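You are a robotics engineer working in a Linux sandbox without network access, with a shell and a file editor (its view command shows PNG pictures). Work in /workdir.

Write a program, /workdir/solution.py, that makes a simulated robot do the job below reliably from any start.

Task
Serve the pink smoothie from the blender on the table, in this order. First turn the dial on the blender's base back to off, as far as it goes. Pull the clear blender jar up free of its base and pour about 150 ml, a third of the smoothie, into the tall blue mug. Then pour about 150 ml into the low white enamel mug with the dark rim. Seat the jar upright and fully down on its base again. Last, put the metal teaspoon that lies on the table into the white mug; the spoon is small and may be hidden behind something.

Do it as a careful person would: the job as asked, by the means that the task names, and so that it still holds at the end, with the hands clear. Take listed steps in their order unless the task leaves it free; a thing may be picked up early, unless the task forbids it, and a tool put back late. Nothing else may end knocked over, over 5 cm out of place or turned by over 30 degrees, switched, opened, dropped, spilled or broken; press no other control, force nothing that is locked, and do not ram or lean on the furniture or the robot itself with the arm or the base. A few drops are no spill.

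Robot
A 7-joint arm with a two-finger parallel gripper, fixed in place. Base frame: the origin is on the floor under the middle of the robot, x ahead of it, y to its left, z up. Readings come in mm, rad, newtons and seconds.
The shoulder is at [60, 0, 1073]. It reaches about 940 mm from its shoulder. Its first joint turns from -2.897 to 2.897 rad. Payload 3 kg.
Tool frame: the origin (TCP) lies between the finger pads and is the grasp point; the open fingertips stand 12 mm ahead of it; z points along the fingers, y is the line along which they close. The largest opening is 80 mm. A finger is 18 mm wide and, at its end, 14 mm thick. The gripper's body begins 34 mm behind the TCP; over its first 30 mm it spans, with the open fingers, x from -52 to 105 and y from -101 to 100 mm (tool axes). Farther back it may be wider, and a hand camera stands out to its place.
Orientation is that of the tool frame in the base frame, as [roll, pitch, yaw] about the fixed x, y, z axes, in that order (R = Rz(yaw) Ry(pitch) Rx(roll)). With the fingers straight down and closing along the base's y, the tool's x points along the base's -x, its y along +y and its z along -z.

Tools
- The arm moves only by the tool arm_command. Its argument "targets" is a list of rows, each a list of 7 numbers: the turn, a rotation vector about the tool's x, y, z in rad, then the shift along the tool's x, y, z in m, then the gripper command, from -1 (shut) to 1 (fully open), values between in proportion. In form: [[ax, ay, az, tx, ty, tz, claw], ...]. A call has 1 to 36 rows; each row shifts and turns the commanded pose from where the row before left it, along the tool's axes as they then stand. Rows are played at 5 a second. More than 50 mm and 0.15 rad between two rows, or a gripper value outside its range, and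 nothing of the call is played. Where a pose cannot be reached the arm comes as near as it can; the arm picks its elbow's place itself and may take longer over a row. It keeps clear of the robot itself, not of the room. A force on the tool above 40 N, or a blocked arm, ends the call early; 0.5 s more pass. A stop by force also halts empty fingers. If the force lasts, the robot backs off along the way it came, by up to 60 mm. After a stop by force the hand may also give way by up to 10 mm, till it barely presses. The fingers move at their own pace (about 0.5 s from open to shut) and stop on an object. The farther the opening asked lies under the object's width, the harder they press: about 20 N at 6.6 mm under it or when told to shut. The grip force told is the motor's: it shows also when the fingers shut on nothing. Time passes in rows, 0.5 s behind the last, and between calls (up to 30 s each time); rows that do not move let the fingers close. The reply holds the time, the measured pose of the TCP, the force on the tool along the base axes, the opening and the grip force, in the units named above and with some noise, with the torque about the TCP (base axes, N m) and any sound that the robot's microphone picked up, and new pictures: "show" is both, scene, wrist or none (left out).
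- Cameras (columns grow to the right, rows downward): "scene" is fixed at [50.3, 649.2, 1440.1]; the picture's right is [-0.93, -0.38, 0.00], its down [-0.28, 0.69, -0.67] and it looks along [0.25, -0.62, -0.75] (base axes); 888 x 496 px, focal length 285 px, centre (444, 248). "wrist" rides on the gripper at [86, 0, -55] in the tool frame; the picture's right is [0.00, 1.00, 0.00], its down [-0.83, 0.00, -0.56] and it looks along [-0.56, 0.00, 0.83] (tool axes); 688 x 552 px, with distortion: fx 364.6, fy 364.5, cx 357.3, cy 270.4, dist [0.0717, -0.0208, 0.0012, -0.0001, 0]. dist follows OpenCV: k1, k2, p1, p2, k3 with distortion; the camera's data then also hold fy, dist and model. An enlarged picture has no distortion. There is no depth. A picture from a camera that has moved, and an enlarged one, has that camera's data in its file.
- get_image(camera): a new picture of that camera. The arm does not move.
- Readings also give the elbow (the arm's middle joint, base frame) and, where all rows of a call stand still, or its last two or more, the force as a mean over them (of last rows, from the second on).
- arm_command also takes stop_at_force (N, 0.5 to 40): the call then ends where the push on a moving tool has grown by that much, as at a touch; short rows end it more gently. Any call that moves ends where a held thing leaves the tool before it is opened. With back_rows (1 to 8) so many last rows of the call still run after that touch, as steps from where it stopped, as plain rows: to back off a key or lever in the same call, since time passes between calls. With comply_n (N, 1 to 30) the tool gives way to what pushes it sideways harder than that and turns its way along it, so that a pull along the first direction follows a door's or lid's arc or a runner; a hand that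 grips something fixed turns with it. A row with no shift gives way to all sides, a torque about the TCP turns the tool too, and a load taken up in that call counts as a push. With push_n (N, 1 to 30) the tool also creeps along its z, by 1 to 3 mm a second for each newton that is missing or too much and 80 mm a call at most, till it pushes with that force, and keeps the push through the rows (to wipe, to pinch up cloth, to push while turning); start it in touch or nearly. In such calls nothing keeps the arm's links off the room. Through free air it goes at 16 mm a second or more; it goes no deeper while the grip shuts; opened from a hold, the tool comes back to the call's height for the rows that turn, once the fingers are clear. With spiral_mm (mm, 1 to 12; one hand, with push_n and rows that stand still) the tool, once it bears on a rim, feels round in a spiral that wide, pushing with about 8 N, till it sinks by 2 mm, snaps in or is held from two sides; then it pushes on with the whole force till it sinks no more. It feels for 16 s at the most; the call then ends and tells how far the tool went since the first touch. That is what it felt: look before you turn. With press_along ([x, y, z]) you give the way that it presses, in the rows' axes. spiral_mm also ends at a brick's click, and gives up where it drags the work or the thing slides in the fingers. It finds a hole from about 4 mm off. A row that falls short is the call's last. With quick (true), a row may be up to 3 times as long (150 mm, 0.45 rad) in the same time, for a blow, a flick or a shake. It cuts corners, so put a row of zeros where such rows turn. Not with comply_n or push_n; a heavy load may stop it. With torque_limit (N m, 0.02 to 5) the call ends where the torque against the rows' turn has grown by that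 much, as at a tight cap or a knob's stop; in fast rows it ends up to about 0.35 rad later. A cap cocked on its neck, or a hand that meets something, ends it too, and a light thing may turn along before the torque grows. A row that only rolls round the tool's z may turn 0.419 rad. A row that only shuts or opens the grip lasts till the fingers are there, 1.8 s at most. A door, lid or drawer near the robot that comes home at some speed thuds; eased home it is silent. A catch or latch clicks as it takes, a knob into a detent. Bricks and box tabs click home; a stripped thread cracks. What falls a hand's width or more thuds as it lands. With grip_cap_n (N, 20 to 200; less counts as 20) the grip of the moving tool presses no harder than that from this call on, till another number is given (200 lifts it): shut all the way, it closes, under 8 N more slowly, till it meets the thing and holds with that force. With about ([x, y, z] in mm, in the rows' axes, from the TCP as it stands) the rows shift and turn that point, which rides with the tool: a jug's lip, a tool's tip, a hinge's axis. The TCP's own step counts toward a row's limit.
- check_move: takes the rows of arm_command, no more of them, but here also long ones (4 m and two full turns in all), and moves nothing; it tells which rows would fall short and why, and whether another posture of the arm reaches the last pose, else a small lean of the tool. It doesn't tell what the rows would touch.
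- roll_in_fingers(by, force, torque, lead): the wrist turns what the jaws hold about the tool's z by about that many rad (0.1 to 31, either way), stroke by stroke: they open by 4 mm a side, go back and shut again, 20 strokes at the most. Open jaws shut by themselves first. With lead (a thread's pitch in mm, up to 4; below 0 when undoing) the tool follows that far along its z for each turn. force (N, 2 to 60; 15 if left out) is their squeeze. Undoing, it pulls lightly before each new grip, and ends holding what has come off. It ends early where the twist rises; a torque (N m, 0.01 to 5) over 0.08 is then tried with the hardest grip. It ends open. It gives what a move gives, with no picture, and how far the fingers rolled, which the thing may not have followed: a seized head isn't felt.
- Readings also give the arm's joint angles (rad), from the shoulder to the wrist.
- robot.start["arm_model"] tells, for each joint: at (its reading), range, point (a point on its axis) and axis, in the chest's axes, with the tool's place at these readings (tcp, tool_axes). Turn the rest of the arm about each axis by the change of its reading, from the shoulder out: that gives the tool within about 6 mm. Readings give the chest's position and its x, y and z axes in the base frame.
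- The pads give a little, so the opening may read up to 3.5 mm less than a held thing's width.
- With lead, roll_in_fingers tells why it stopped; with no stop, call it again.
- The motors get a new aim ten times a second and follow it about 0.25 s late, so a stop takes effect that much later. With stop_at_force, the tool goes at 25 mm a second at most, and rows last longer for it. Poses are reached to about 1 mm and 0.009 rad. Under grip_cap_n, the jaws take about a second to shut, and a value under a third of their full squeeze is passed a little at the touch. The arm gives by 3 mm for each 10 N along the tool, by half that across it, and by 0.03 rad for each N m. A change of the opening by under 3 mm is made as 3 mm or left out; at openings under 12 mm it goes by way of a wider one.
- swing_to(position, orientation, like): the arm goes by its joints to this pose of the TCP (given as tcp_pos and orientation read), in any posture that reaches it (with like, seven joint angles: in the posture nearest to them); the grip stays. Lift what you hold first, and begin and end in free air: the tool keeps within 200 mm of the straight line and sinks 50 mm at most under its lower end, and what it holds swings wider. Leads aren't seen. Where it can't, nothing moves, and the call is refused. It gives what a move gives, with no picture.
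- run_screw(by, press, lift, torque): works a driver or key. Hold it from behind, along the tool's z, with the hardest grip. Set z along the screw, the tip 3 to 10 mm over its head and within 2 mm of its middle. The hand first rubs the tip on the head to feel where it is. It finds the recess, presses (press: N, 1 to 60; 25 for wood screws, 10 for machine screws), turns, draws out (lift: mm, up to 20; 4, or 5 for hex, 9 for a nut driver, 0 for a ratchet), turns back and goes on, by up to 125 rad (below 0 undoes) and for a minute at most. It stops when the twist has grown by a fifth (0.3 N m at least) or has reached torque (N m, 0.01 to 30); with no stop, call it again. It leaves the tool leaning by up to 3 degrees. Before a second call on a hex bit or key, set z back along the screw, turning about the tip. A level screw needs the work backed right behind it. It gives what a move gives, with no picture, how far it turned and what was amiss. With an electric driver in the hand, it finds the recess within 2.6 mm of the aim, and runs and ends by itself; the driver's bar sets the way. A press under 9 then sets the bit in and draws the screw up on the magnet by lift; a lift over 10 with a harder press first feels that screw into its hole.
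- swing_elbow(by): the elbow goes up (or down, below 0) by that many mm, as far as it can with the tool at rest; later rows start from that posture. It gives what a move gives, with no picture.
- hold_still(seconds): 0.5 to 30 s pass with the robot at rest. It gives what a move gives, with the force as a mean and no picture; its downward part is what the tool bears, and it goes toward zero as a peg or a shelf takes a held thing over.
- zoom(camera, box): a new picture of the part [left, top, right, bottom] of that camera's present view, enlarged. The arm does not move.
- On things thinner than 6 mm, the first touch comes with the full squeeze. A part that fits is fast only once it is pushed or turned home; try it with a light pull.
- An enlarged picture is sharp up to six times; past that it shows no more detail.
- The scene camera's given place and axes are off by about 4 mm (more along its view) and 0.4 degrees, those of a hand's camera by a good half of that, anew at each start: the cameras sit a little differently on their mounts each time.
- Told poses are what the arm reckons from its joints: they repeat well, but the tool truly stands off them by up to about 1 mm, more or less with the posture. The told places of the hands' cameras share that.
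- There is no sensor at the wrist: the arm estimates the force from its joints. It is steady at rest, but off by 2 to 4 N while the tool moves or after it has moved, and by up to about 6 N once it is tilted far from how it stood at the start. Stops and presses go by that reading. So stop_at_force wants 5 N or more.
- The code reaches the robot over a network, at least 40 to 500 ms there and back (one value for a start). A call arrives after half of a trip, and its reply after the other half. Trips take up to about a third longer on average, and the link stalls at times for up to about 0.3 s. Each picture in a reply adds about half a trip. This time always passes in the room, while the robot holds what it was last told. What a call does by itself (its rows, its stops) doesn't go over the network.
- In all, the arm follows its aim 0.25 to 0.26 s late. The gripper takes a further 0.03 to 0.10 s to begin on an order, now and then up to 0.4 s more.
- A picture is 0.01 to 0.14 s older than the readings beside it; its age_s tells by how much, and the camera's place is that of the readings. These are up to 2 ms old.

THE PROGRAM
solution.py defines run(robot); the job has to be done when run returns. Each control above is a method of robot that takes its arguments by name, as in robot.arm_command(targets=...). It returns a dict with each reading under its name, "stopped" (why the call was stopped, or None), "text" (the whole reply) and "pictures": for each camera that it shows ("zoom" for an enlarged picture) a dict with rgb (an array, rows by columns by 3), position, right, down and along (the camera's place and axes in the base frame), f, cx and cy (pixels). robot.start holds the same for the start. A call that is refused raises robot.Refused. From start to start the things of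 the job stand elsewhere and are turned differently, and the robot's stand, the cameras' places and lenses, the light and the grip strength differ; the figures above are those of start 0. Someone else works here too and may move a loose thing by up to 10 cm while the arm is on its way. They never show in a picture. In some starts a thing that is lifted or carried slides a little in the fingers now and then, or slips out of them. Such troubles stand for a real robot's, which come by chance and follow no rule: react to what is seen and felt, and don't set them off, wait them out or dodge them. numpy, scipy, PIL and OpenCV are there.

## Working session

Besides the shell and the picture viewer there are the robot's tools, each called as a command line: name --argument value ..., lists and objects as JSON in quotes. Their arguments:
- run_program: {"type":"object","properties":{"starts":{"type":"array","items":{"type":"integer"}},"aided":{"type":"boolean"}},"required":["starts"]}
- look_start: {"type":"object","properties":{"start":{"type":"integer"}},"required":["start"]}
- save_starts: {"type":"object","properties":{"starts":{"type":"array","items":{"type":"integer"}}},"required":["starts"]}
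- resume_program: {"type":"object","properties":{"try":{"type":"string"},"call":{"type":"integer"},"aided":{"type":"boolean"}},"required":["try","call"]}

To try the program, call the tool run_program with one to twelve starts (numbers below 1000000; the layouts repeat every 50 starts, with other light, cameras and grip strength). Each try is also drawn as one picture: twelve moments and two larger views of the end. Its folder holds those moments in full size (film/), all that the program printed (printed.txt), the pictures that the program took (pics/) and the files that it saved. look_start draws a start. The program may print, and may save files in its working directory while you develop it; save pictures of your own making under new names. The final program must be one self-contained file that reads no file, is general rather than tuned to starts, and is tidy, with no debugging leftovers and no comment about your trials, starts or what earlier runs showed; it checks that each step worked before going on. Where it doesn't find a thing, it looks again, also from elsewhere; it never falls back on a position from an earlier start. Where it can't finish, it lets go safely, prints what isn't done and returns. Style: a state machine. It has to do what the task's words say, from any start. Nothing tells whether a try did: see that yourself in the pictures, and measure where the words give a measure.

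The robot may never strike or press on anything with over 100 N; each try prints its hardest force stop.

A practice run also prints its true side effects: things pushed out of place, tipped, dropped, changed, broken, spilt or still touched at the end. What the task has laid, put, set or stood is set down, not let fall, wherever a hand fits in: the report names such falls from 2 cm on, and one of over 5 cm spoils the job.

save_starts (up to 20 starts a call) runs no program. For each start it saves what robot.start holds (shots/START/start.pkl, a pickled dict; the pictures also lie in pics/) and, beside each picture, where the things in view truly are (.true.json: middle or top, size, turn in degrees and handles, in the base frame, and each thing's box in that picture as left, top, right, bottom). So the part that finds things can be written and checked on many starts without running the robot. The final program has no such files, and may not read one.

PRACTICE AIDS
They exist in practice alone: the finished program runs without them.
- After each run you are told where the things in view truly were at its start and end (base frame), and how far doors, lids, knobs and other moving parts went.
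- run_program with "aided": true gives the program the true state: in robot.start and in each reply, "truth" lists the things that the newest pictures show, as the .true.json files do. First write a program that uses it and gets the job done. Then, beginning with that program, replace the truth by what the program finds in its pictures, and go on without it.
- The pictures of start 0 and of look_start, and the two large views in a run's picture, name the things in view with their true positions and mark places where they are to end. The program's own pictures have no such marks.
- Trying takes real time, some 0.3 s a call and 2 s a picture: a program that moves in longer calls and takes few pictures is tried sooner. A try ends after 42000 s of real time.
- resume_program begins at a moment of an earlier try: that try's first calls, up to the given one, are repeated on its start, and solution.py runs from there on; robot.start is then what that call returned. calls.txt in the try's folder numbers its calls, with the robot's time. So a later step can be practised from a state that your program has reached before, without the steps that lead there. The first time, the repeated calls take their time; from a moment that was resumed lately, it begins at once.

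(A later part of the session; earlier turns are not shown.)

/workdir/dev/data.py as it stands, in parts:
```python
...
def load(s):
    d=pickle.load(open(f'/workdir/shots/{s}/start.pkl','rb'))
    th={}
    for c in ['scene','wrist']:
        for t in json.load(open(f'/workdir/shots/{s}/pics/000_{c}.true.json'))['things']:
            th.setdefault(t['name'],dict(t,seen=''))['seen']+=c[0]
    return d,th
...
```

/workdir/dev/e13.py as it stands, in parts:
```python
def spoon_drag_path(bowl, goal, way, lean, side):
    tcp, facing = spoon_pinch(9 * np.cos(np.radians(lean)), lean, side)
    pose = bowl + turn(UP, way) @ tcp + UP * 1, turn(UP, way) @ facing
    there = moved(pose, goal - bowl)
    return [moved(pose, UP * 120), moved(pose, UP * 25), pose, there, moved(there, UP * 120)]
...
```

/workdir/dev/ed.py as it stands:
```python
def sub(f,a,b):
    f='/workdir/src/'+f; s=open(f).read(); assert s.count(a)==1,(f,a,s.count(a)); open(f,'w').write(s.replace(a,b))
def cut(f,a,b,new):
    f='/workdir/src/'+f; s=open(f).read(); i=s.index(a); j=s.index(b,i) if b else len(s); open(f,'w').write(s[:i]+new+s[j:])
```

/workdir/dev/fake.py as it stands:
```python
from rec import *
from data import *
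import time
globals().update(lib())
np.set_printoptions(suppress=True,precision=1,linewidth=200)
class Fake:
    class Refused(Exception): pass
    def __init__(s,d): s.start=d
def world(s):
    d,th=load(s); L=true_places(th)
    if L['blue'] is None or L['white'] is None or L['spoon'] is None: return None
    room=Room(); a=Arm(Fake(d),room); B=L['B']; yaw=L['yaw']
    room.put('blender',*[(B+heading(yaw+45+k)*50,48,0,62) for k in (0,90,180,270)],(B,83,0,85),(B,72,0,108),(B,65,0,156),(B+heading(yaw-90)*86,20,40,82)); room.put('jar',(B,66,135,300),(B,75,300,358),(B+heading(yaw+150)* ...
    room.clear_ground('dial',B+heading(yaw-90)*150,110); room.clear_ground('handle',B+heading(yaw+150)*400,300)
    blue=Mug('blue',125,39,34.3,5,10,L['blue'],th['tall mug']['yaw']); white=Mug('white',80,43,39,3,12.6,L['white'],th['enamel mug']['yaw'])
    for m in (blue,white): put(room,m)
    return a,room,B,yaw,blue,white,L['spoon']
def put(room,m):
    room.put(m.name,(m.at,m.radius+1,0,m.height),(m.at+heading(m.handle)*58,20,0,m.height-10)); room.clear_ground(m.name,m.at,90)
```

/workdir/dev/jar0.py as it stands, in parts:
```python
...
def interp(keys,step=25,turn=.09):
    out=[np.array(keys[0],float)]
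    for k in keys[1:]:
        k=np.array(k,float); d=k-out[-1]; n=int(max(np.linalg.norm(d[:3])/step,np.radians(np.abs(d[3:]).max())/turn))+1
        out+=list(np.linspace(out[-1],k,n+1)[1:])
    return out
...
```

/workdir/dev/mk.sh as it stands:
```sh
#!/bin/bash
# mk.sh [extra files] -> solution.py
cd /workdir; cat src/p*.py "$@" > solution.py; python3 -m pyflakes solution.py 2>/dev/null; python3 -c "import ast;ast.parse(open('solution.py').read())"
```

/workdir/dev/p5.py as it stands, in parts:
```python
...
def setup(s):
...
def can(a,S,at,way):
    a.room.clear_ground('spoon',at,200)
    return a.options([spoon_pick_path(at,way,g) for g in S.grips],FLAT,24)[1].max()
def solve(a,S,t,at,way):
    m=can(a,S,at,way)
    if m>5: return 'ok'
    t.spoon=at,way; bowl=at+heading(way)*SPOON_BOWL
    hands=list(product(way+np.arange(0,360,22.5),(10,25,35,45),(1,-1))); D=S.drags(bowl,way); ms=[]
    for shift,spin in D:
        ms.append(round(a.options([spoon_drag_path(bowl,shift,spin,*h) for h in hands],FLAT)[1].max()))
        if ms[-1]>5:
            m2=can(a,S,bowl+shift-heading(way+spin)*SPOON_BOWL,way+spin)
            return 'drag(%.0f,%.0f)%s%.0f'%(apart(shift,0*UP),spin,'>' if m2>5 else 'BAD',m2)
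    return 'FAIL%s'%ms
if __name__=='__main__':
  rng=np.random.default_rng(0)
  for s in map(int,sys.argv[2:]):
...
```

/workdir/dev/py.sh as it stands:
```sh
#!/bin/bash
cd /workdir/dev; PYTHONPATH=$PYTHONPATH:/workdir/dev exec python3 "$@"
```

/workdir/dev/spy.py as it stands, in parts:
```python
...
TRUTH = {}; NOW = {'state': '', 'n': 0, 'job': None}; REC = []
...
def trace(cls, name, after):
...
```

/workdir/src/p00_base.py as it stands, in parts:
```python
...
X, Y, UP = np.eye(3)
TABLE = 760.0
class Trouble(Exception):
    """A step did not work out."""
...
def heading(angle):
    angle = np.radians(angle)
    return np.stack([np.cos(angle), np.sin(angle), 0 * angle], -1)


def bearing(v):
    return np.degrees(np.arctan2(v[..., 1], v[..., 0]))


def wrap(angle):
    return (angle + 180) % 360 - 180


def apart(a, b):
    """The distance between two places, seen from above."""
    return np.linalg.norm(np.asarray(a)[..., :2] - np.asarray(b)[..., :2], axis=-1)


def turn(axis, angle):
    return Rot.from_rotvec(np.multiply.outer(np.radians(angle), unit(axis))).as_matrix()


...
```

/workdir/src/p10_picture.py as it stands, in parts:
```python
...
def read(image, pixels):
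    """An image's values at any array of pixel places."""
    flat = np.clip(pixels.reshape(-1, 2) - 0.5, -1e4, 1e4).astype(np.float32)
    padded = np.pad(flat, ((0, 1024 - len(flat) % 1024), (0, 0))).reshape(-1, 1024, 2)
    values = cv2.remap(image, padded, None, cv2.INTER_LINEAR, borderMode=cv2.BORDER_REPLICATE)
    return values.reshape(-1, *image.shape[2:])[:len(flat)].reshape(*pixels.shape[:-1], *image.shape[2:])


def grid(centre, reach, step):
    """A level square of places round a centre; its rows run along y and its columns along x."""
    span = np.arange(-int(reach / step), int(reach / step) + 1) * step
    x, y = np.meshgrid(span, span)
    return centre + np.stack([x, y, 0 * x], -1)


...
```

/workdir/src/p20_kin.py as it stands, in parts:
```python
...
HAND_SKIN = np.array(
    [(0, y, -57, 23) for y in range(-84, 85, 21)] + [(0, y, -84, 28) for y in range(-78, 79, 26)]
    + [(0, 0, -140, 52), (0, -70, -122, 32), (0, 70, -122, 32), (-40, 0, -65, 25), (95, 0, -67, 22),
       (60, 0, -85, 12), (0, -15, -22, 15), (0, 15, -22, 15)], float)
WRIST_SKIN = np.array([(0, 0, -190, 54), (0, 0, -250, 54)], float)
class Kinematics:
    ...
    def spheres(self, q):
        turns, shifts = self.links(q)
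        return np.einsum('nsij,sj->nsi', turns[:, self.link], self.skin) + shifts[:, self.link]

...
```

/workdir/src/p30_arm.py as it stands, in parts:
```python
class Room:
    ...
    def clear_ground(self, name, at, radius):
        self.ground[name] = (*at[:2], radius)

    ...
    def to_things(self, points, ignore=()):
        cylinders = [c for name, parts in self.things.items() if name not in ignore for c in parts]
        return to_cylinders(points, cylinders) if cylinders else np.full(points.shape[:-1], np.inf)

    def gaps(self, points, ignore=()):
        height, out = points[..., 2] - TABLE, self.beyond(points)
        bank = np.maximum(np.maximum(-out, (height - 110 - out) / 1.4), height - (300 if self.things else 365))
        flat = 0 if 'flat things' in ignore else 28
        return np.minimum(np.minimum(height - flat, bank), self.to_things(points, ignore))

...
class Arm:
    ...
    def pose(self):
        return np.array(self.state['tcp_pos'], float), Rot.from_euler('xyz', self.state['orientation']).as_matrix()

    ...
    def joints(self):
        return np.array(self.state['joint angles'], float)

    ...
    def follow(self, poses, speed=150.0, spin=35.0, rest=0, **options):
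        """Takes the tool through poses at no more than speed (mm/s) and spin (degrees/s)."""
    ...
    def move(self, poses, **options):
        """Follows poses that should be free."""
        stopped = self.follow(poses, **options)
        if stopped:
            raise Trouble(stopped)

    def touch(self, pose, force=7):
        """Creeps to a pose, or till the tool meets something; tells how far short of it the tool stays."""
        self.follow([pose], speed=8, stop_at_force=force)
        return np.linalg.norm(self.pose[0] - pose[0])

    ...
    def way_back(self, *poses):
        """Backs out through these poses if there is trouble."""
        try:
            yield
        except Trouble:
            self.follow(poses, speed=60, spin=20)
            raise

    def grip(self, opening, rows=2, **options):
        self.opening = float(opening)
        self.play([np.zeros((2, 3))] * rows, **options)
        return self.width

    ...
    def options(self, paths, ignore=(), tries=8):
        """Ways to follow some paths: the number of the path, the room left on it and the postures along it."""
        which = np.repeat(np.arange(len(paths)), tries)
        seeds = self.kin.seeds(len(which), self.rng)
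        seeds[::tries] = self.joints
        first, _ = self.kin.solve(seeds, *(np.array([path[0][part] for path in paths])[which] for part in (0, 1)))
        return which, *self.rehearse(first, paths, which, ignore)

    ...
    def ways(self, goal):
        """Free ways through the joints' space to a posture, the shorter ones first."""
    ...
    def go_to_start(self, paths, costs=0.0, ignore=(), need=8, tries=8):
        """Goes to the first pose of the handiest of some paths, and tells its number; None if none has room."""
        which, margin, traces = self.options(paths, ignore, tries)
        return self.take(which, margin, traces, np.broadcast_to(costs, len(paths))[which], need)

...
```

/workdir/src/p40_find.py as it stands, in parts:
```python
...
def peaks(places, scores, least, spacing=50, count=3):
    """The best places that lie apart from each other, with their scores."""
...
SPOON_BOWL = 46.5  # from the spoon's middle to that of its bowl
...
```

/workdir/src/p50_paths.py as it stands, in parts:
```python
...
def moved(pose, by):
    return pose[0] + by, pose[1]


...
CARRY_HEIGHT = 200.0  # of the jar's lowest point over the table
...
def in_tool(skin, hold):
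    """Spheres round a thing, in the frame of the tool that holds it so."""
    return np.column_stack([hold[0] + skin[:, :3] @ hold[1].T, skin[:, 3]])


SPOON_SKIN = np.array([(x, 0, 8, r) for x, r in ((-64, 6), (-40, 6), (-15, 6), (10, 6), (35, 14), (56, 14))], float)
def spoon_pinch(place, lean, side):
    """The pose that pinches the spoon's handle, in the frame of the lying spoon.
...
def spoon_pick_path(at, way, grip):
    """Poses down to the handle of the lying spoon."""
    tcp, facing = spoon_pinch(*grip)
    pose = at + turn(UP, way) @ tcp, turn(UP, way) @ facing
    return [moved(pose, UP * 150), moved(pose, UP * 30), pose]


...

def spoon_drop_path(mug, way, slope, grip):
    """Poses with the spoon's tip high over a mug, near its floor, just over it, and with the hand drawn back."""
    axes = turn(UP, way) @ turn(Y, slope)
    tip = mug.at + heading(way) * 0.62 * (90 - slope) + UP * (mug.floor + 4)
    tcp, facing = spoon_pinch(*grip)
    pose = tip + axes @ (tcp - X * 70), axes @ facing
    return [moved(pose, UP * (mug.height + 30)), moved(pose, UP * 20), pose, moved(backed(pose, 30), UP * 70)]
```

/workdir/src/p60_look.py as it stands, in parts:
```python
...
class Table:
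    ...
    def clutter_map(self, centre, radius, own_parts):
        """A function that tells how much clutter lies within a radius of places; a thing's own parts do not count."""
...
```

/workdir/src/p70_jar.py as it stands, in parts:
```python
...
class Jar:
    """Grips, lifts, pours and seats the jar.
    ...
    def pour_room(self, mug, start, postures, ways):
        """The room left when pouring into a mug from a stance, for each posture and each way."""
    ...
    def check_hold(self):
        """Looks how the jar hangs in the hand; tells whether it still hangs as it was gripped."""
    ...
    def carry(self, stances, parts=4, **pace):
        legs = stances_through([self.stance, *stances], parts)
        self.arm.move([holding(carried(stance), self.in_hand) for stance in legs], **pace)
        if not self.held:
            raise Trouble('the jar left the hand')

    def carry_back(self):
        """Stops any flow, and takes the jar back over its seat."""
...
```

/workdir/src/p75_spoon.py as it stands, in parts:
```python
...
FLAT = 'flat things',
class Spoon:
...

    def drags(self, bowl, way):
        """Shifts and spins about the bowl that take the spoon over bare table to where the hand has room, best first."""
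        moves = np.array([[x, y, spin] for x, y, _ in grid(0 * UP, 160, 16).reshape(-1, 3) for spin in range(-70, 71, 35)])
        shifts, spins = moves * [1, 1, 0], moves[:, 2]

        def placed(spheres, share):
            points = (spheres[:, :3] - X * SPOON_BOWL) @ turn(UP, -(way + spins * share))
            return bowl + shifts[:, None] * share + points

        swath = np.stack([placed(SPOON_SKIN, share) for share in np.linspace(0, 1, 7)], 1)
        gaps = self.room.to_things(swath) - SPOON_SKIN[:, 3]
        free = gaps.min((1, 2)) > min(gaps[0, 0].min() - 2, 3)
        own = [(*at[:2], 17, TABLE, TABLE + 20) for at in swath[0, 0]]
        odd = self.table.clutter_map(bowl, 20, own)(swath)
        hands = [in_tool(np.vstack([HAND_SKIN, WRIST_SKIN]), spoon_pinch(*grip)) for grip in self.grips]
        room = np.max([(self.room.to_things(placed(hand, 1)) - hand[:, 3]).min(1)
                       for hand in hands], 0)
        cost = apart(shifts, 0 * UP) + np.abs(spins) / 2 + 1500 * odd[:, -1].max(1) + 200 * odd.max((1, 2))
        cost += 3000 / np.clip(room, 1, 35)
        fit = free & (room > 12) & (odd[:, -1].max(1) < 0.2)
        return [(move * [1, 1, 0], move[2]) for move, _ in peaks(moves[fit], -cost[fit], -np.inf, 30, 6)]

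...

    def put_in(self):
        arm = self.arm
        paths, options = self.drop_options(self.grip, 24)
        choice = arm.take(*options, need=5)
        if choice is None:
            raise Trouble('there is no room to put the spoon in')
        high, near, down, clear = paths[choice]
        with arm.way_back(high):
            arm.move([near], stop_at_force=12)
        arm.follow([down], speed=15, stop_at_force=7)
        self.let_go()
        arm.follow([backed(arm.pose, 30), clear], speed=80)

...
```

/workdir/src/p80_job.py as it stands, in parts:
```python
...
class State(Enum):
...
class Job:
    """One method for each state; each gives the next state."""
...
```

View /workdir/tmp/a.jpg

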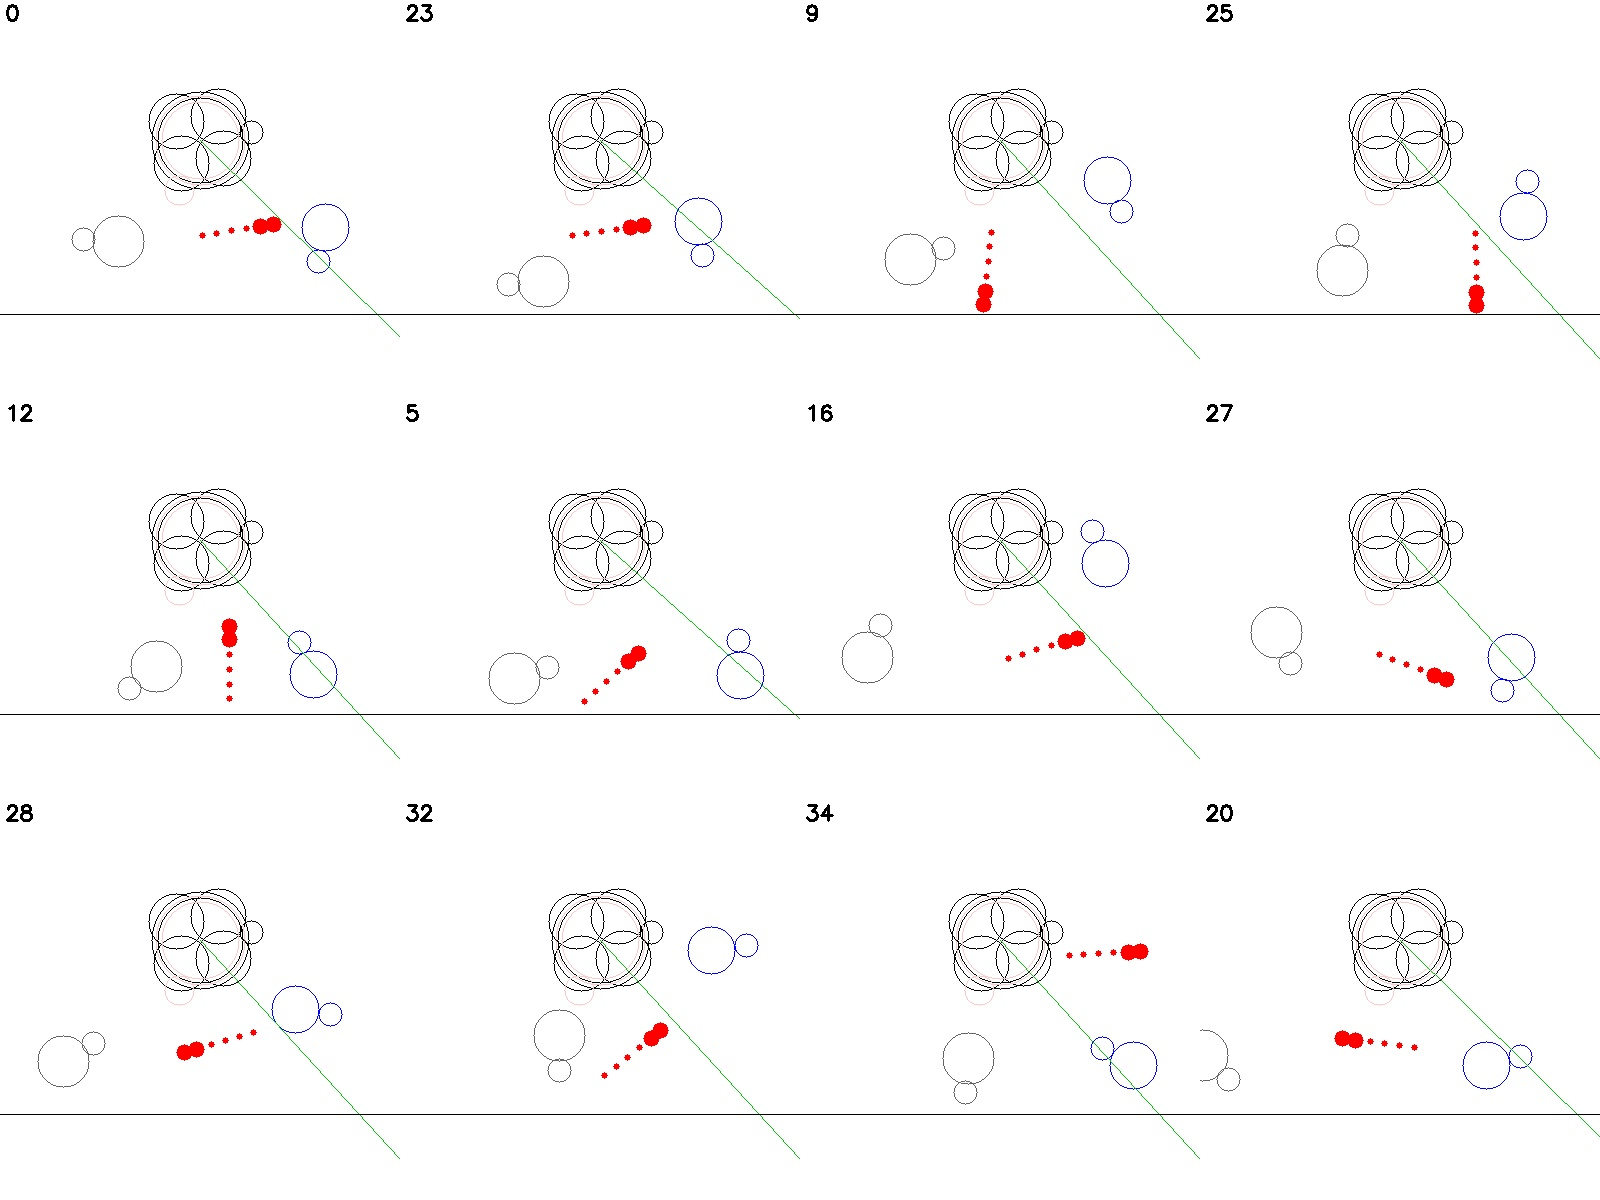

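```bash
cd /workdir; cat dev/e13.py; cat > dev/p7.py <<'E'
from p5 import *
for s in map(int,sys.argv[1:]):
    a,room,B,out,t,S,sp=setup(s); at=np.r_[sp['centre'][:2],760.]; way=sp['yaw']; room.clear_ground('spoon',at,200)
    for x in (SPOON_BOWL,0,-45):
        bowl=at+heading(way)*x
        hands=list(product(way+np.arange(0,360,15),(0,10,25,35,45),(1,-1)))
        paths=[spoon_drag_path(bowl,0*UP,0,*h)[:3] for h in hands]
        sk=np.vstack([HAND_SKIN,WRIST_SKIN])
        hc=np.array([min((room.gaps(p+sk[:,:3]@R.T,FLAT)-sk[:,3])[:-4].min() for p,R in path) for path in paths])
        w,m,tr=a.options(paths,FLAT,16); mm=m.reshape(len(paths),-1).max(1)
        print(s,x,'hand ok',(hc>5).sum(),'arm ok',(mm>5).sum(),[(round(wrap(hands[k][0]-bearing(out))),hands[k][1:],round(mm[k])) for k in np.argsort(-mm)[:8]])
E
dev/py.sh p7.py 0 23
```

```text
def spoon_drag_path(bowl, goal, way, lean, side):
    tcp, facing = spoon_pinch(9 * np.cos(np.radians(lean)), lean, side)
    pose = bowl + turn(UP, way) @ tcp + UP * 1, turn(UP, way) @ facing
    there = moved(pose, goal - bowl)
    return [moved(pose, UP * 120), moved(pose, UP * 25), pose, there, moved(there, UP * 120)]
def tsp():
    t = TRUTH['coffee spoon']; return np.r_[t['centre'][:2], 760.], t['yaw'], t['centre'][2], t.get('tilt')
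def _run(robot):
    job = NOW['job'] = Job(robot); arm, table = job.arm, job.table
    job.find_blender(); job.find_mugs()
    table.look_at_spoon(true_at('spoon')); home = table.spoon[0] + heading(table.spoon[1]) * SPOON_BOWL
    s = start_no(); out = bearing(home - table.blender)
    if s < 50:
        for k, (lean, rel, push) in enumerate([(35, 90, 0.7), (35, 0, 0.7), (15, 45, 0), (42, 90, 0), (0, 90, 1.5), (30, 45, -1)]):
            at, way = table.spoon; bowl = at + heading(way) * SPOON_BOWL
            goal = home if k % 2 else bowl + heading(out + (180, 90, 150)[k // 2]) * 50
            paths = [spoon_drag_path(bowl, goal, way + r, lean, side) for r in (rel, -rel, 180 + rel, 180 - rel) for side in (1, -1)]
            c = arm.go_to_start(paths, ignore=('flat things',), need=4)
            if c is None: print('RES no room'); continue
            high, near, press, there, clear = paths[c]
            arm.grip(0); arm.move([near], speed=100); st = arm.follow([press], stop_at_force=6); dz = arm.pose[0][2] - press[0][2] + 1
            arm.move([moved(arm.pose, -UP * push)]); f0 = arm.state['wrist_force']
            st2 = arm.follow([moved(arm.pose, goal - bowl)], stop_at_force=15); f1 = arm.state['wrist_force']
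            arm.move([clear], speed=100); arm.grip(80); table.look_at_spoon(goal); a2, w2 = table.spoon
            print('RES drag', lean, rel, push, 'dz %.1f' % dz, bool(st), bool(st2), f0, f1, 'dir %.0f len %.0f' % (wrap(bearing(goal - bowl) - way), apart(goal, bowl)), 'miss', (a2 + heading(w2) * SPOON_BOWL - goal)[:2], 'turn %.0f' % wrap(w2 - way))
    else:
        for skew, slow, place, lean in [(20, 0, -35, 15), (-20, 1, -35, 15), (40, 1, -35, 15), (-40, 1, -50, 15), (0, 0, -55, 0), (55, 1, -35, 30), (-55, 1, -50, 0), (0, 0, -20, 15)]:
            at, way = table.spoon
            c = arm.go_to_start([spoon_pick_path(at, way, place, lean, side, skew) for side in (1, -1)], ignore=('flat things',), need=4)
            if c is None: print('RES no room'); continue
            high, over, near, pinch = spoon_pick_path(at, way, place, lean, (1, -1)[c], skew)
            arm.opening = 28 + abs(skew) / 3
            arm.move([near], speed=100); NOW['state'] = 'near'; arm.close_up(at, 90); NOW['state'] = ''
            arm.follow([pinch], stop_at_force=7); arm.follow([moved(arm.pose, UP * 0.7)]); low = arm.pose
            if slow:
                robot.arm_command(targets=[[0] * 6 + [o / 40 - 1] for o in np.arange(arm.opening - 4, 11.9, -4)])
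            w = arm.grip(0); st = arm.follow([near], speed=40); w2 = arm.width
            arm.follow([moved(low, UP)], stop_at_force=7); arm.grip(30); arm.move([high]); arm.grip(80); table.look_at_spoon(at)
            print('RES pinch', skew, slow, place, lean, 'w', w, w2, bool(st), 'turn %.0f' % wrap(table.spoon[1] - way), tsp()[2:])
0 46.5 hand ok 0 arm ok 0 [(144, (45, 1), 4), (-111, (0, 1), 1), (129, (45, 1), 1), (-96, (0, 1), 0), (69, (10, -1), -1), (-126, (10, 1), -2), (99, (10, -1), -3), (129, (35, -1), -4)]
0 0 hand ok 19 arm ok 16 [(159, (35, 1), 19), (39, (0, 1), 17), (-126, (0, -1), 14), (-141, (10, -1), 13), (159, (45, 1), 12), (-126, (10, -1), 9), (174, (35, 1), 9), (159, (25, -1), 9)]
0 -45 hand ok 27 arm ok 24 [(-156, (25, -1), 17), (-141, (25, -1), 17), (-126, (25, -1), 16), (-171, (25, -1), 15), (-171, (35, 1), 13), (24, (0, 1), 12), (-171, (45, 1), 12), (-141, (45, 1), 12)]
23 46.5 hand ok 0 arm ok 0 [(158, (45, 1), 4), (158, (35, 1), 0), (143, (45, 1), -1), (158, (35, -1), -3), (-127, (0, -1), -3), (-142, (0, -1), -3), (38, (10, 1), -5), (53, (10, 1), -5)]
23 0 hand ok 5 arm ok 5 [(158, (25, 1), 10), (-7, (0, 1), 10), (173, (10, -1), 6), (143, (35, 1), 6), (158, (25, -1), 6), (158, (35, 1), 3), (173, (25, 1), 2), (173, (25, -1), 2)]
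23 -45 hand ok 0 arm ok 0 [(-112, (45, 1), -7), (-7, (0, 1), -7), (128, (10, 1), -8), (8, (0, 1), -8), (143, (10, 1), -9), (-112, (35, 1), -10), (-112, (35, -1), -10), (173, (25, -1), -10)]
```

```bash
cd /workdir; grep -h RES runs/021_start*/log.txt; python3 - <<'E'
import json
for t in json.load(open('/workdir/shots/3/pics/000_scene.true.json'))['things']:
    if 'spoon' in t['name']: print(t)
E
```

```text
RES drag 35 90 0.7 dz 7.5 True False [-0.4, 2.9, 3.5] [-1.7, 3.2, -0.1] dir 13 len 50 miss [-0.7 -3.5] turn -2
RES drag 35 0 0.7 dz 10.0 True False [2.6, -2.4, 5.6] [2.3, 0.2, 3.1] dir -167 len 47 miss [ 0.3 -0.2] turn -1
RES drag 15 45 0 dz 9.1 True False [1.1, 3.1, 2.0] [0.0, 2.7, 1.9] dir -74 len 50 miss [-3.8  1.6] turn 1
RES no room
RES drag 0 90 1.5 dz 7.5 True False [-0.4, 2.3, 3.4] [0.8, 0.0, 1.6] dir -15 len 50 miss [-7.8 -4.9] turn 1
RES no room
RES no room
RES drag 35 0 0.7 dz 9.1 True False [0.3, 0.0, 2.6] [0.3, 0.0, 2.7] dir -6 len 0 miss [-0.8 -2.2] turn -0
RES drag 15 45 0 dz 9.0 True False [-0.8, 1.2, -0.5] [-0.8, 2.1, 0.2] dir -51 len 50 miss [-22.4  26.7] turn -14
RES drag 42 90 0 dz 6.9 True False [0.5, -2.6, 0.2] [2.5, -1.2, 0.9] dir 143 len 16 miss [1.7 0.7] turn 5
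RES no room
RES drag 30 45 -1 dz 8.2 True False [-0.8, 1.5, 0.6] [0.9, 2.2, 0.0] dir -155 len 2 miss [1.4 0.9] turn 3
RES no room
RES pinch -20 1 -35 15 w 0.0 0.0 False turn 1 (767.0, 0)
RES pinch 40 1 -35 15 w 1.5 1.5 False turn 24 (767.0, 13)
RES no room
RES pinch 0 0 -55 0 w 7.8 7.8 False turn 0 (767.0, 18)
RES pinch 55 1 -35 30 w 1.5 1.5 False turn 43 (767.0, 13)
RES pinch -55 1 -50 0 w 0.0 0.0 False turn -55 (767.0, 13)
RES pinch 0 0 -20 15 w 5.8 5.8 False turn -2 (767.0, 18)
RES pinch 20 0 -35 15 w 1.6 1.6 False turn -2 (767.0, 18)
RES pinch -20 1 -35 15 w 1.7 1.7 False turn 1 (767.0, 0)
RES no room
RES pinch -40 1 -50 15 w 0.0 0.0 False turn -35 (767.0, 0)
RES pinch 0 0 -55 0 w 8.5 8.5 False turn -1 (767.0, 5)
RES no room
RES pinch -55 1 -50 0 w 2.0 2.0 False turn -56 (767.0, 13)
RES pinch 0 0 -20 15 w 6.2 6.2 False turn -2 (767.0, 13)
{'name': 'coffee spoon', 'centre': [288.0, 240.0, 767.0], 'size': [140.0, 29.0, 14.0], 'yaw': 35.0, 'tilt': 0, 'foot_top_z': [760.0, 774.0], 'handles': [[272.0, 229.0, 767.0]], 'box': [589, 287, 640, 294]}
```

```bash
cd /workdir; cat > dev/p8.py <<'E'
from p5 import *
def turns(a,S,t,B,out,at,way):
    best=[]
    for skew in (30,-30,45,-45,60,-60,70,-70):
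        for place in (-55,-35,-15,5):
            piv=at+heading(way)*place; turned=skew-13*np.sign(skew)
            sw=np.array([piv+(SPOON_SKIN[:,:3]-X*place)@turn(UP,-(way+s)) for s in np.linspace(0,skew,6)])
            g=a.room.to_things(sw)-SPOON_SKIN[:,3]
            if g.min()<min(g[0].min()-2,3) or ((sw-B)@out).max()>max(285,((sw[0]-B)@out).max()): continue
            paths=[spoon_pick_path(piv-heading(way+skew)*place,way+skew,(place,l,sd)) for l in (0,12,25,40) for sd in (1,-1)]
            m=a.options(paths,FLAT,12)[1].max()
            if m>5:
                at2=piv-heading(way+turned)*place
                m2=can(a,S,at2,way+turned)
                if m2>5: return 'turn(%d,%d)%.0f>%.0f'%(skew,place,m,m2),None
                best.append((m2,at2,way+turned))
    return None,(max(best,key=lambda b:b[0]) if best else None)
def solve2(a,S,t,B,out,at,way):
    if can(a,S,at,way)>5: return 'ok'
    r,b=turns(a,S,t,B,out,at,way)
    if r is None and b is not None:
        r,_=turns(a,S,t,B,out,*b[1:]); r=r and '2'+r
    d=solve(a,S,t,at,way)
    return (r or 'NOTURN')+'/'+d[:4]
rng=np.random.default_rng(0)
for s in map(int,sys.argv[2:]):
    w=setup(s)
    if w is None: continue
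    a,room,B,out,t,S,sp=w; at=np.r_[sp['centre'][:2],760.]; way=sp['yaw']; t0=time.time()
    res=[solve2(a,S,t,B,out,at,way)]
    for k in range(int(sys.argv[1])):
        while True:
            a2=at+heading(rng.uniform(0,360))*rng.uniform(40,100); w2=way+rng.uniform(-30,30); P=a2+SPOON_SKIN[:,:3]@turn(UP,-w2)
            if (room.to_things(P)-SPOON_SKIN[:,3]).min()>-3 and ((P-B)@out).max()<285: break
        res.append(solve2(a,S,t,B,out,a2,w2))
    print(s,*res,'%.0fs'%(time.time()-t0),flush=True)
E
(timeout 550 dev/py.sh p8.py 3 $(seq 0 17) > tmp/p5a.txt 2>&1 &) ; timeout 550 dev/py.sh p8.py 3 $(seq 18 35) > tmp/p5b.txt 2>&1; sleep 5; cat tmp/p5a.txt tmp/p5b.txt
```

```text
0 turn(45,-15)7>6/FAIL ok turn(45,-35)14>7/FAIL NOTURN/FAIL 13s
1 ok ok ok ok 1s
2 ok turn(-30,-35)13>5/drag ok ok 5s
3 ok ok ok turn(30,-15)12>6/drag 3s
4 ok ok ok ok 1s
5 turn(-45,-55)12>14/drag ok turn(-30,-55)19>20/drag turn(60,5)14>20/drag 9s
6 ok ok turn(45,-55)15>11/FAIL ok 5s
7 ok NOTURN/drag ok ok 3s
8 ok turn(30,-55)13>11/drag ok turn(30,-55)20>11/drag 6s
9 2turn(-30,5)20>20/drag turn(-70,5)17>13/drag NOTURN/drag 2turn(70,5)12>9/drag 24s
10 ok ok ok ok 1s
11 ok turn(45,-55)17>12/drag ok turn(30,-55)12>16/drag 7s
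12 ok NOTURN/FAIL NOTURN/FAIL turn(-60,5)7>19/FAIL 15s
13 ok ok ok turn(30,-35)5>6/drag 3s
14 ok ok ok ok 1s
15 ok turn(-30,-55)14>6/drag turn(30,-55)9>12/drag turn(-30,-55)20>19/drag 9s
16 turn(30,-55)20>11/drag ok NOTURN/drag turn(30,5)10>7/FAIL 11s
17 ok turn(30,-15)20>9/drag ok turn(30,-15)12>7/drag 6s
18 ok ok ok turn(-60,5)6>12/drag 6s
19 ok NOTURN/drag ok 2turn(60,-35)14>11/drag 9s
20 turn(-30,-35)9>11/drag ok turn(-70,-15)6>11/drag turn(-60,-15)19>7/drag 11s
21 ok NOTURN/drag ok ok 3s
22 ok ok ok ok 1s
23 NOTURN/FAIL NOTURN/FAIL NOTURN/FAIL NOTURN/FAIL 19s
24 ok ok ok ok 1s
25 turn(70,-35)8>9/drag turn(60,5)8>13/drag NOTURN/drag NOTURN/drag 17s
26 ok turn(-70,-15)13>11/drag ok NOTURN/FAIL 11s
27 turn(-30,-55)19>19/drag turn(45,-35)19>6/drag 2turn(70,5)20>17/FAIL turn(70,-15)11>16/FAIL 18s
28 2turn(-30,-55)20>14/drag turn(-30,-55)19>11/drag ok NOTURN/FAIL 13s
29 ok ok ok ok 1s
30 ok ok ok ok 1s
31 ok ok ok ok 1s
32 turn(60,-15)9>11/drag ok ok ok 5s
33 ok turn(30,-55)16>7/FAIL ok NOTURN/FAIL 9s
34 2turn(-70,-15)12>8/drag turn(-30,-15)7>13/drag ok ok 9s
35 ok ok ok ok 1s
```

```bash
cd /workdir; dev/py.sh - <<'E'
from ed import *
cut('p50_paths.py','def spoon_drag_path','def spoon_drop_path','''def spoon_drag_path(spot, shift, spin, way, lean, side):
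    """Poses that bring the shut fingertips down on a spot of the spoon, shift and spin it, and leave it."""
    tcp, facing = spoon_pinch(9 * np.cos(np.radians(lean)) * np.sign(lean), lean, side)
    press, there = ((at + turn(UP, w) @ tcp + UP * 3, turn(UP, w) @ facing)
                    for at, w in ((spot, way), (spot + shift, way + spin)))
    return [moved(press, UP * 110), moved(press, UP * 17), press, there, moved(there, UP * 110)]


''')
cut('p75_spoon.py','    def drags(','    def put_in','''    def drags(self, place):
        """Shifts and spins about a place on the spoon that take it over bare table to more room, each with a cost."""
        at, way = self.table.spoon
        spot, spins = at + heading(way) * place, range(-70, 71, 35) if place == SPOON_BOWL else [0]
        moves = np.array([[x, y, spin] for x, y, _ in grid(0 * UP, 160, 10).reshape(-1, 3) for spin in spins])
        shifts, spins = moves * [1, 1, 0], moves[:, 2]

        def placed(spheres, share):
            return spot + shifts[:, None] * share + (spheres[:, :3] - X * place) @ turn(UP, -(way + spins * share))

        swath = np.stack([placed(SPOON_SKIN, share) for share in np.linspace(0, 1, 7)], 1)
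        gaps = self.room.to_things(swath) - SPOON_SKIN[:, 3]
        free = gaps.min((1, 2)) > min(gaps[0, 0].min() - 2, 3)
        odd = self.table.clutter_map(spot, 20, [(*at[:2], 17, TABLE, TABLE + 20) for at in swath[0, 0]])(swath)
        hands = [in_tool(np.vstack([HAND_SKIN, WRIST_SKIN]), spoon_pinch(*grip)) for grip in self.grips]
        room = np.max([(self.room.to_things(placed(hand, 1)) - hand[:, 3]).min(1) for hand in hands], 0)
        size = apart(shifts, 0 * UP) + np.abs(spins) / 2
        cost = size + 1500 * odd[:, -1].max(1) + 200 * odd.max((1, 2)) + np.interp(room, (-40, 5, 15, 30), (500, 300, 60, 0))
        fit = free & (room > room[size.argmin()] + 5) & (size > 15) & (odd[:, -1].max(1) < 0.2)
        return [(move * [1, 1, 0], move[2], -score) for move, score in peaks(moves[fit], -cost[fit], -np.inf, 25, 20)]

    def go_over(self, place):
        """Goes to the start of a drag by a place on the spoon; gives its path, or None if there is no room."""
        arm, (at, way) = self.arm, self.table.spoon
        spot = at + heading(way) * place
        hands = [(way + skew, lean, side) for skew, lean, side in product(range(0, 360, 15), (0, 12, 25, 35, 45), (1, -1))
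                 if place == SPOON_BOWL or lean == 0 or abs(skew % 180 - 90) > 20]
        margin = arm.options([spoon_drag_path(spot, 0 * UP, 0, *hand)[:3] for hand in hands], FLAT, 6)[1]
        margin = margin.reshape(len(hands), -1).max(1)
        plans = list(product(self.drags(place), [hands[k] for k in np.argsort(-margin)[:24] if margin[k] > 5]))
        paths = [spoon_drag_path(spot, shift, spin, *hand) for (shift, spin, _), hand in plans]
        choice = arm.go_to_start(paths, [drag[2] / 20 for drag, _ in plans], FLAT, need=5) if plans else None
        if choice is None:
            return None
        shift, spin, _ = plans[choice][0]
        self.table.spoon = spot + shift - heading(way + spin) * place, way + spin
        return paths[choice]

    def drag(self):
        """Draws the spoon out of a tight spot, with the shut fingertips pressed on its bowl or else on its handle."""
        arm = self.arm
        path = next(filter(None, map(self.go_over, (SPOON_BOWL, 0, -25, -50))), None)
        if path is None:
            raise Trouble('there is no room to take the spoon')
        high, near, press, there, clear = path
        arm.grip(0)
        with arm.way_back(high):
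            arm.move([near], speed=80)
            if not 1 < arm.touch(press, 6) < 14:
                raise Trouble('the fingers missed the spoon')
        lift = UP * (arm.pose[0][2] - press[0][2] - 1.5)
        arm.follow([moved(press, lift)])
        arm.follow([moved(there, lift)], spin=20, stop_at_force=18)
        arm.move([moved(arm.pose, clear[0] - there[0])], speed=100)

''')
E
python3 - <<'E'
s=open('/workdir/dev/p5.py').read()
a=s.index('def solve'); b=s.index("if __name__")
s=s[:a]+'''def solve(a,S,t,at,way):
    o=''
    for k in range(3):
        m=can(a,S,at,way)
        if m>5: return o+'ok%.0f'%m
        t.spoon=at,way
        for place in (SPOON_BOWL,0,-25,-50):
            p=S.go_over(place)
            if p: break
        else: return o+'FAIL'
        o+='drag%d(%.0f,%.0f)>'%(place,apart(p[2][0],p[3][0]),t.spoon[1]-way); at,way=t.spoon
    return o+'LOOP'
'''+s[b:]
open('/workdir/dev/p5.py','w').write(s)
E
cat dev/rec.py | head -30; dev/mk.sh; (timeout 570 dev/py.sh p5.py 3 $(seq 0 17) > tmp/p5a.txt 2>&1 &) ; timeout 570 dev/py.sh p5.py 3 $(seq 18 35) > tmp/p5b.txt 2>&1; sleep 5; cat tmp/p5a.txt tmp/p5b.txt
```

```text
import pickle,cv2,numpy as np,glob
from sheet import sheet
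def recs(s,run='016'): return pickle.load(open(f'/workdir/keep/{run}_{s}.pkl','rb'))
def nums(run): return sorted(int(f.split('_')[-1][:-4]) for f in glob.glob(f'/workdir/keep/{run}_*.pkl'))
def lab(p,t):
    im=p['rgb'][:,:,::-1].copy(); cv2.putText(im,t,(5,30),0,1,(0,255,255),2); return im
def lib():
    g={}; exec(''.join(open(f).read() for f in sorted(glob.glob('/workdir/src/p*.py'))),g); return g
def rr(run,s):
    out=[]
    with open(glob.glob(f'/workdir/runs/{run:03d}_start{s}/rec.pkl')[0],'rb') as f:
        while True:
            try: r=pickle.load(f)
            except EOFError: break
            r['pic']['rgb']=cv2.imdecode(r['pic']['rgb'],1)[...,::-1].copy(); out.append(r)
    return out
def rs(run): return sorted(int(f.split('start')[-1]) for f in glob.glob(f'/workdir/runs/{run:03d}_start*'))
0 19 drag0(61,0)>ok20 ok14 drag-25(60,0)>ok16 FAIL 17s
1 18 ok20 ok11 ok20 ok20 1s
2 20 ok19 drag46(25,-35)>ok20 ok20 ok20 4s
3 20 ok14 ok20 ok20 drag46(51,0)>ok6 5s
4 20 ok17 ok11 ok20 ok20 1s
5 19 drag46(50,0)>ok20 ok19 drag46(4,35)>ok20 drag46(35,35)>ok20 14s
6 21 ok8 ok20 drag46(61,35)>ok20 ok20 5s
7 21 ok20 drag46(4,35)>ok16 ok20 ok20 6s
8 21 ok20 drag46(58,0)>ok19 ok6 drag46(28,0)>ok11 10s
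9 20 drag46(4,-35)>ok5 drag46(7,-70)>ok20 drag46(59,-35)>ok9 drag46(35,-70)>ok20 23s
10 19 ok11 ok19 ok20 ok20 1s
11 21 ok20 drag46(0,35)>ok20 ok8 drag46(40,0)>ok20 11s
12 21 ok16 drag-50(51,0)>drag46(203,35)>ok8 drag0(180,0)>ok20 drag-25(36,0)>ok11 23s
13 21 ok6 ok20 ok11 drag46(4,35)>ok6 8s
14 21 ok20 ok19 ok20 ok11 1s
15 21 ok11 drag46(0,-35)>ok20 drag46(4,-35)>ok20 drag46(2,-35)>ok20 19s
16 21 drag46(0,35)>ok20 ok20 drag46(10,35)>ok20 drag0(41,0)>ok17 19s
18 21 ok20 ok9 ok20 drag46(76,0)>ok20 5s
19 19 ok14 drag46(28,70)>ok20 ok12 drag46(28,35)>ok17 10s
20 21 drag46(41,0)>ok20 ok20 drag46(28,-35)>ok12 drag46(36,0)>ok14 16s
21 19 ok6 drag46(1,70)>ok20 ok20 ok20 5s
22 21 ok20 ok20 ok20 ok20 1s
23 20 drag0(136,0)>ok20 FAIL drag46(154,-35)>ok18 drag46(180,0)>drag46(20,0)>drag46(20,0)>LOOP 25s
24 21 ok20 ok20 ok20 ok20 1s
25 21 drag46(4,70)>ok20 drag46(36,35)>ok20 drag46(63,35)>ok20 drag46(80,35)>ok20 23s
26 19 ok11 drag46(7,-70)>ok20 ok20 drag46(1,-35)>ok20 10s
27 20 drag46(0,35)>ok20 drag46(17,35)>ok20 drag0(30,0)>ok14 drag46(73,0)>ok20 20s
28 21 drag46(36,-35)>ok20 drag46(51,0)>ok20 ok20 FAIL 20s
29 21 ok20 ok13 ok20 ok20 1s
30 19 ok20 ok20 ok20 ok20 1s
31 18 ok20 ok20 ok20 ok15 1s
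32 16 drag46(6,35)>ok20 ok8 ok16 ok20 6s
33 21 ok20 drag46(31,-35)>ok20 ok20 FAIL 11s
34 18 drag46(60,0)>ok20 drag46(34,-70)>ok20 ok6 ok19 12s
35 20 ok20 ok20 ok20 ok20 1s
```

```bash
cd /workdir; cat >> dev/spy.py <<'E'
trace(Table, 'measure_serving', lambda t, r, m: (m.name, 'reckoned %.0f' % m.served, 'measured', r and round(r), 'left %.0f' % t.smoothie))
trace(Spoon, 'go_over', lambda s, r, place: (place, r and r[3][0] - r[2][0], s.table.spoon, r and np.degrees(np.arccos(-r[2][1][2, 2]))))
trace(Spoon, 'pick', lambda s, r: (r, s.grip, s.arm.width))
trace(Arm, 'touch', lambda a, r, *x: round(r, 1))
trace(Jar, 'tip', lambda j, r, m, *a: (m.name, a, j.stance, m.served))
E
cat > dev/nopour.py <<'E'
def _pour(self, mug):
    start = self.stance; ways = start[3] + np.arange(-70, 101, 5)
    margin = self.pour_room(mug, start, self.arm.joints[None], ways)[0]
    if margin.max() < 5: raise Trouble(f'there is no room to pour into the {mug.name} mug')
    margin = np.minimum(margin, np.convolve(np.clip(margin, -20, 35), np.ones(3) / 3, 'same'))
    way = ways[np.argmax(margin - 0.05 * np.abs(ways - start[3]))]
    high = np.r_[mug.at[:2], CARRY_HEIGHT, way, 35]
    self.trail.append(high); self.carry([high]); self.check_hold(); mug.served = 150; self.carry_back()
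Jar.pour = _pour
Job.check_servings = lambda self: State.GRIP_JAR if self.thirsty else State.PICK_SPOON
metal_in_smoothie = lambda *a: 100 * (TRUTH['coffee spoon']['centre'][2] > 800)
LIMIT = 3600
E
dev/mk.sh dev/spy.py dev/nopour.py
```

```text
(no output)
```

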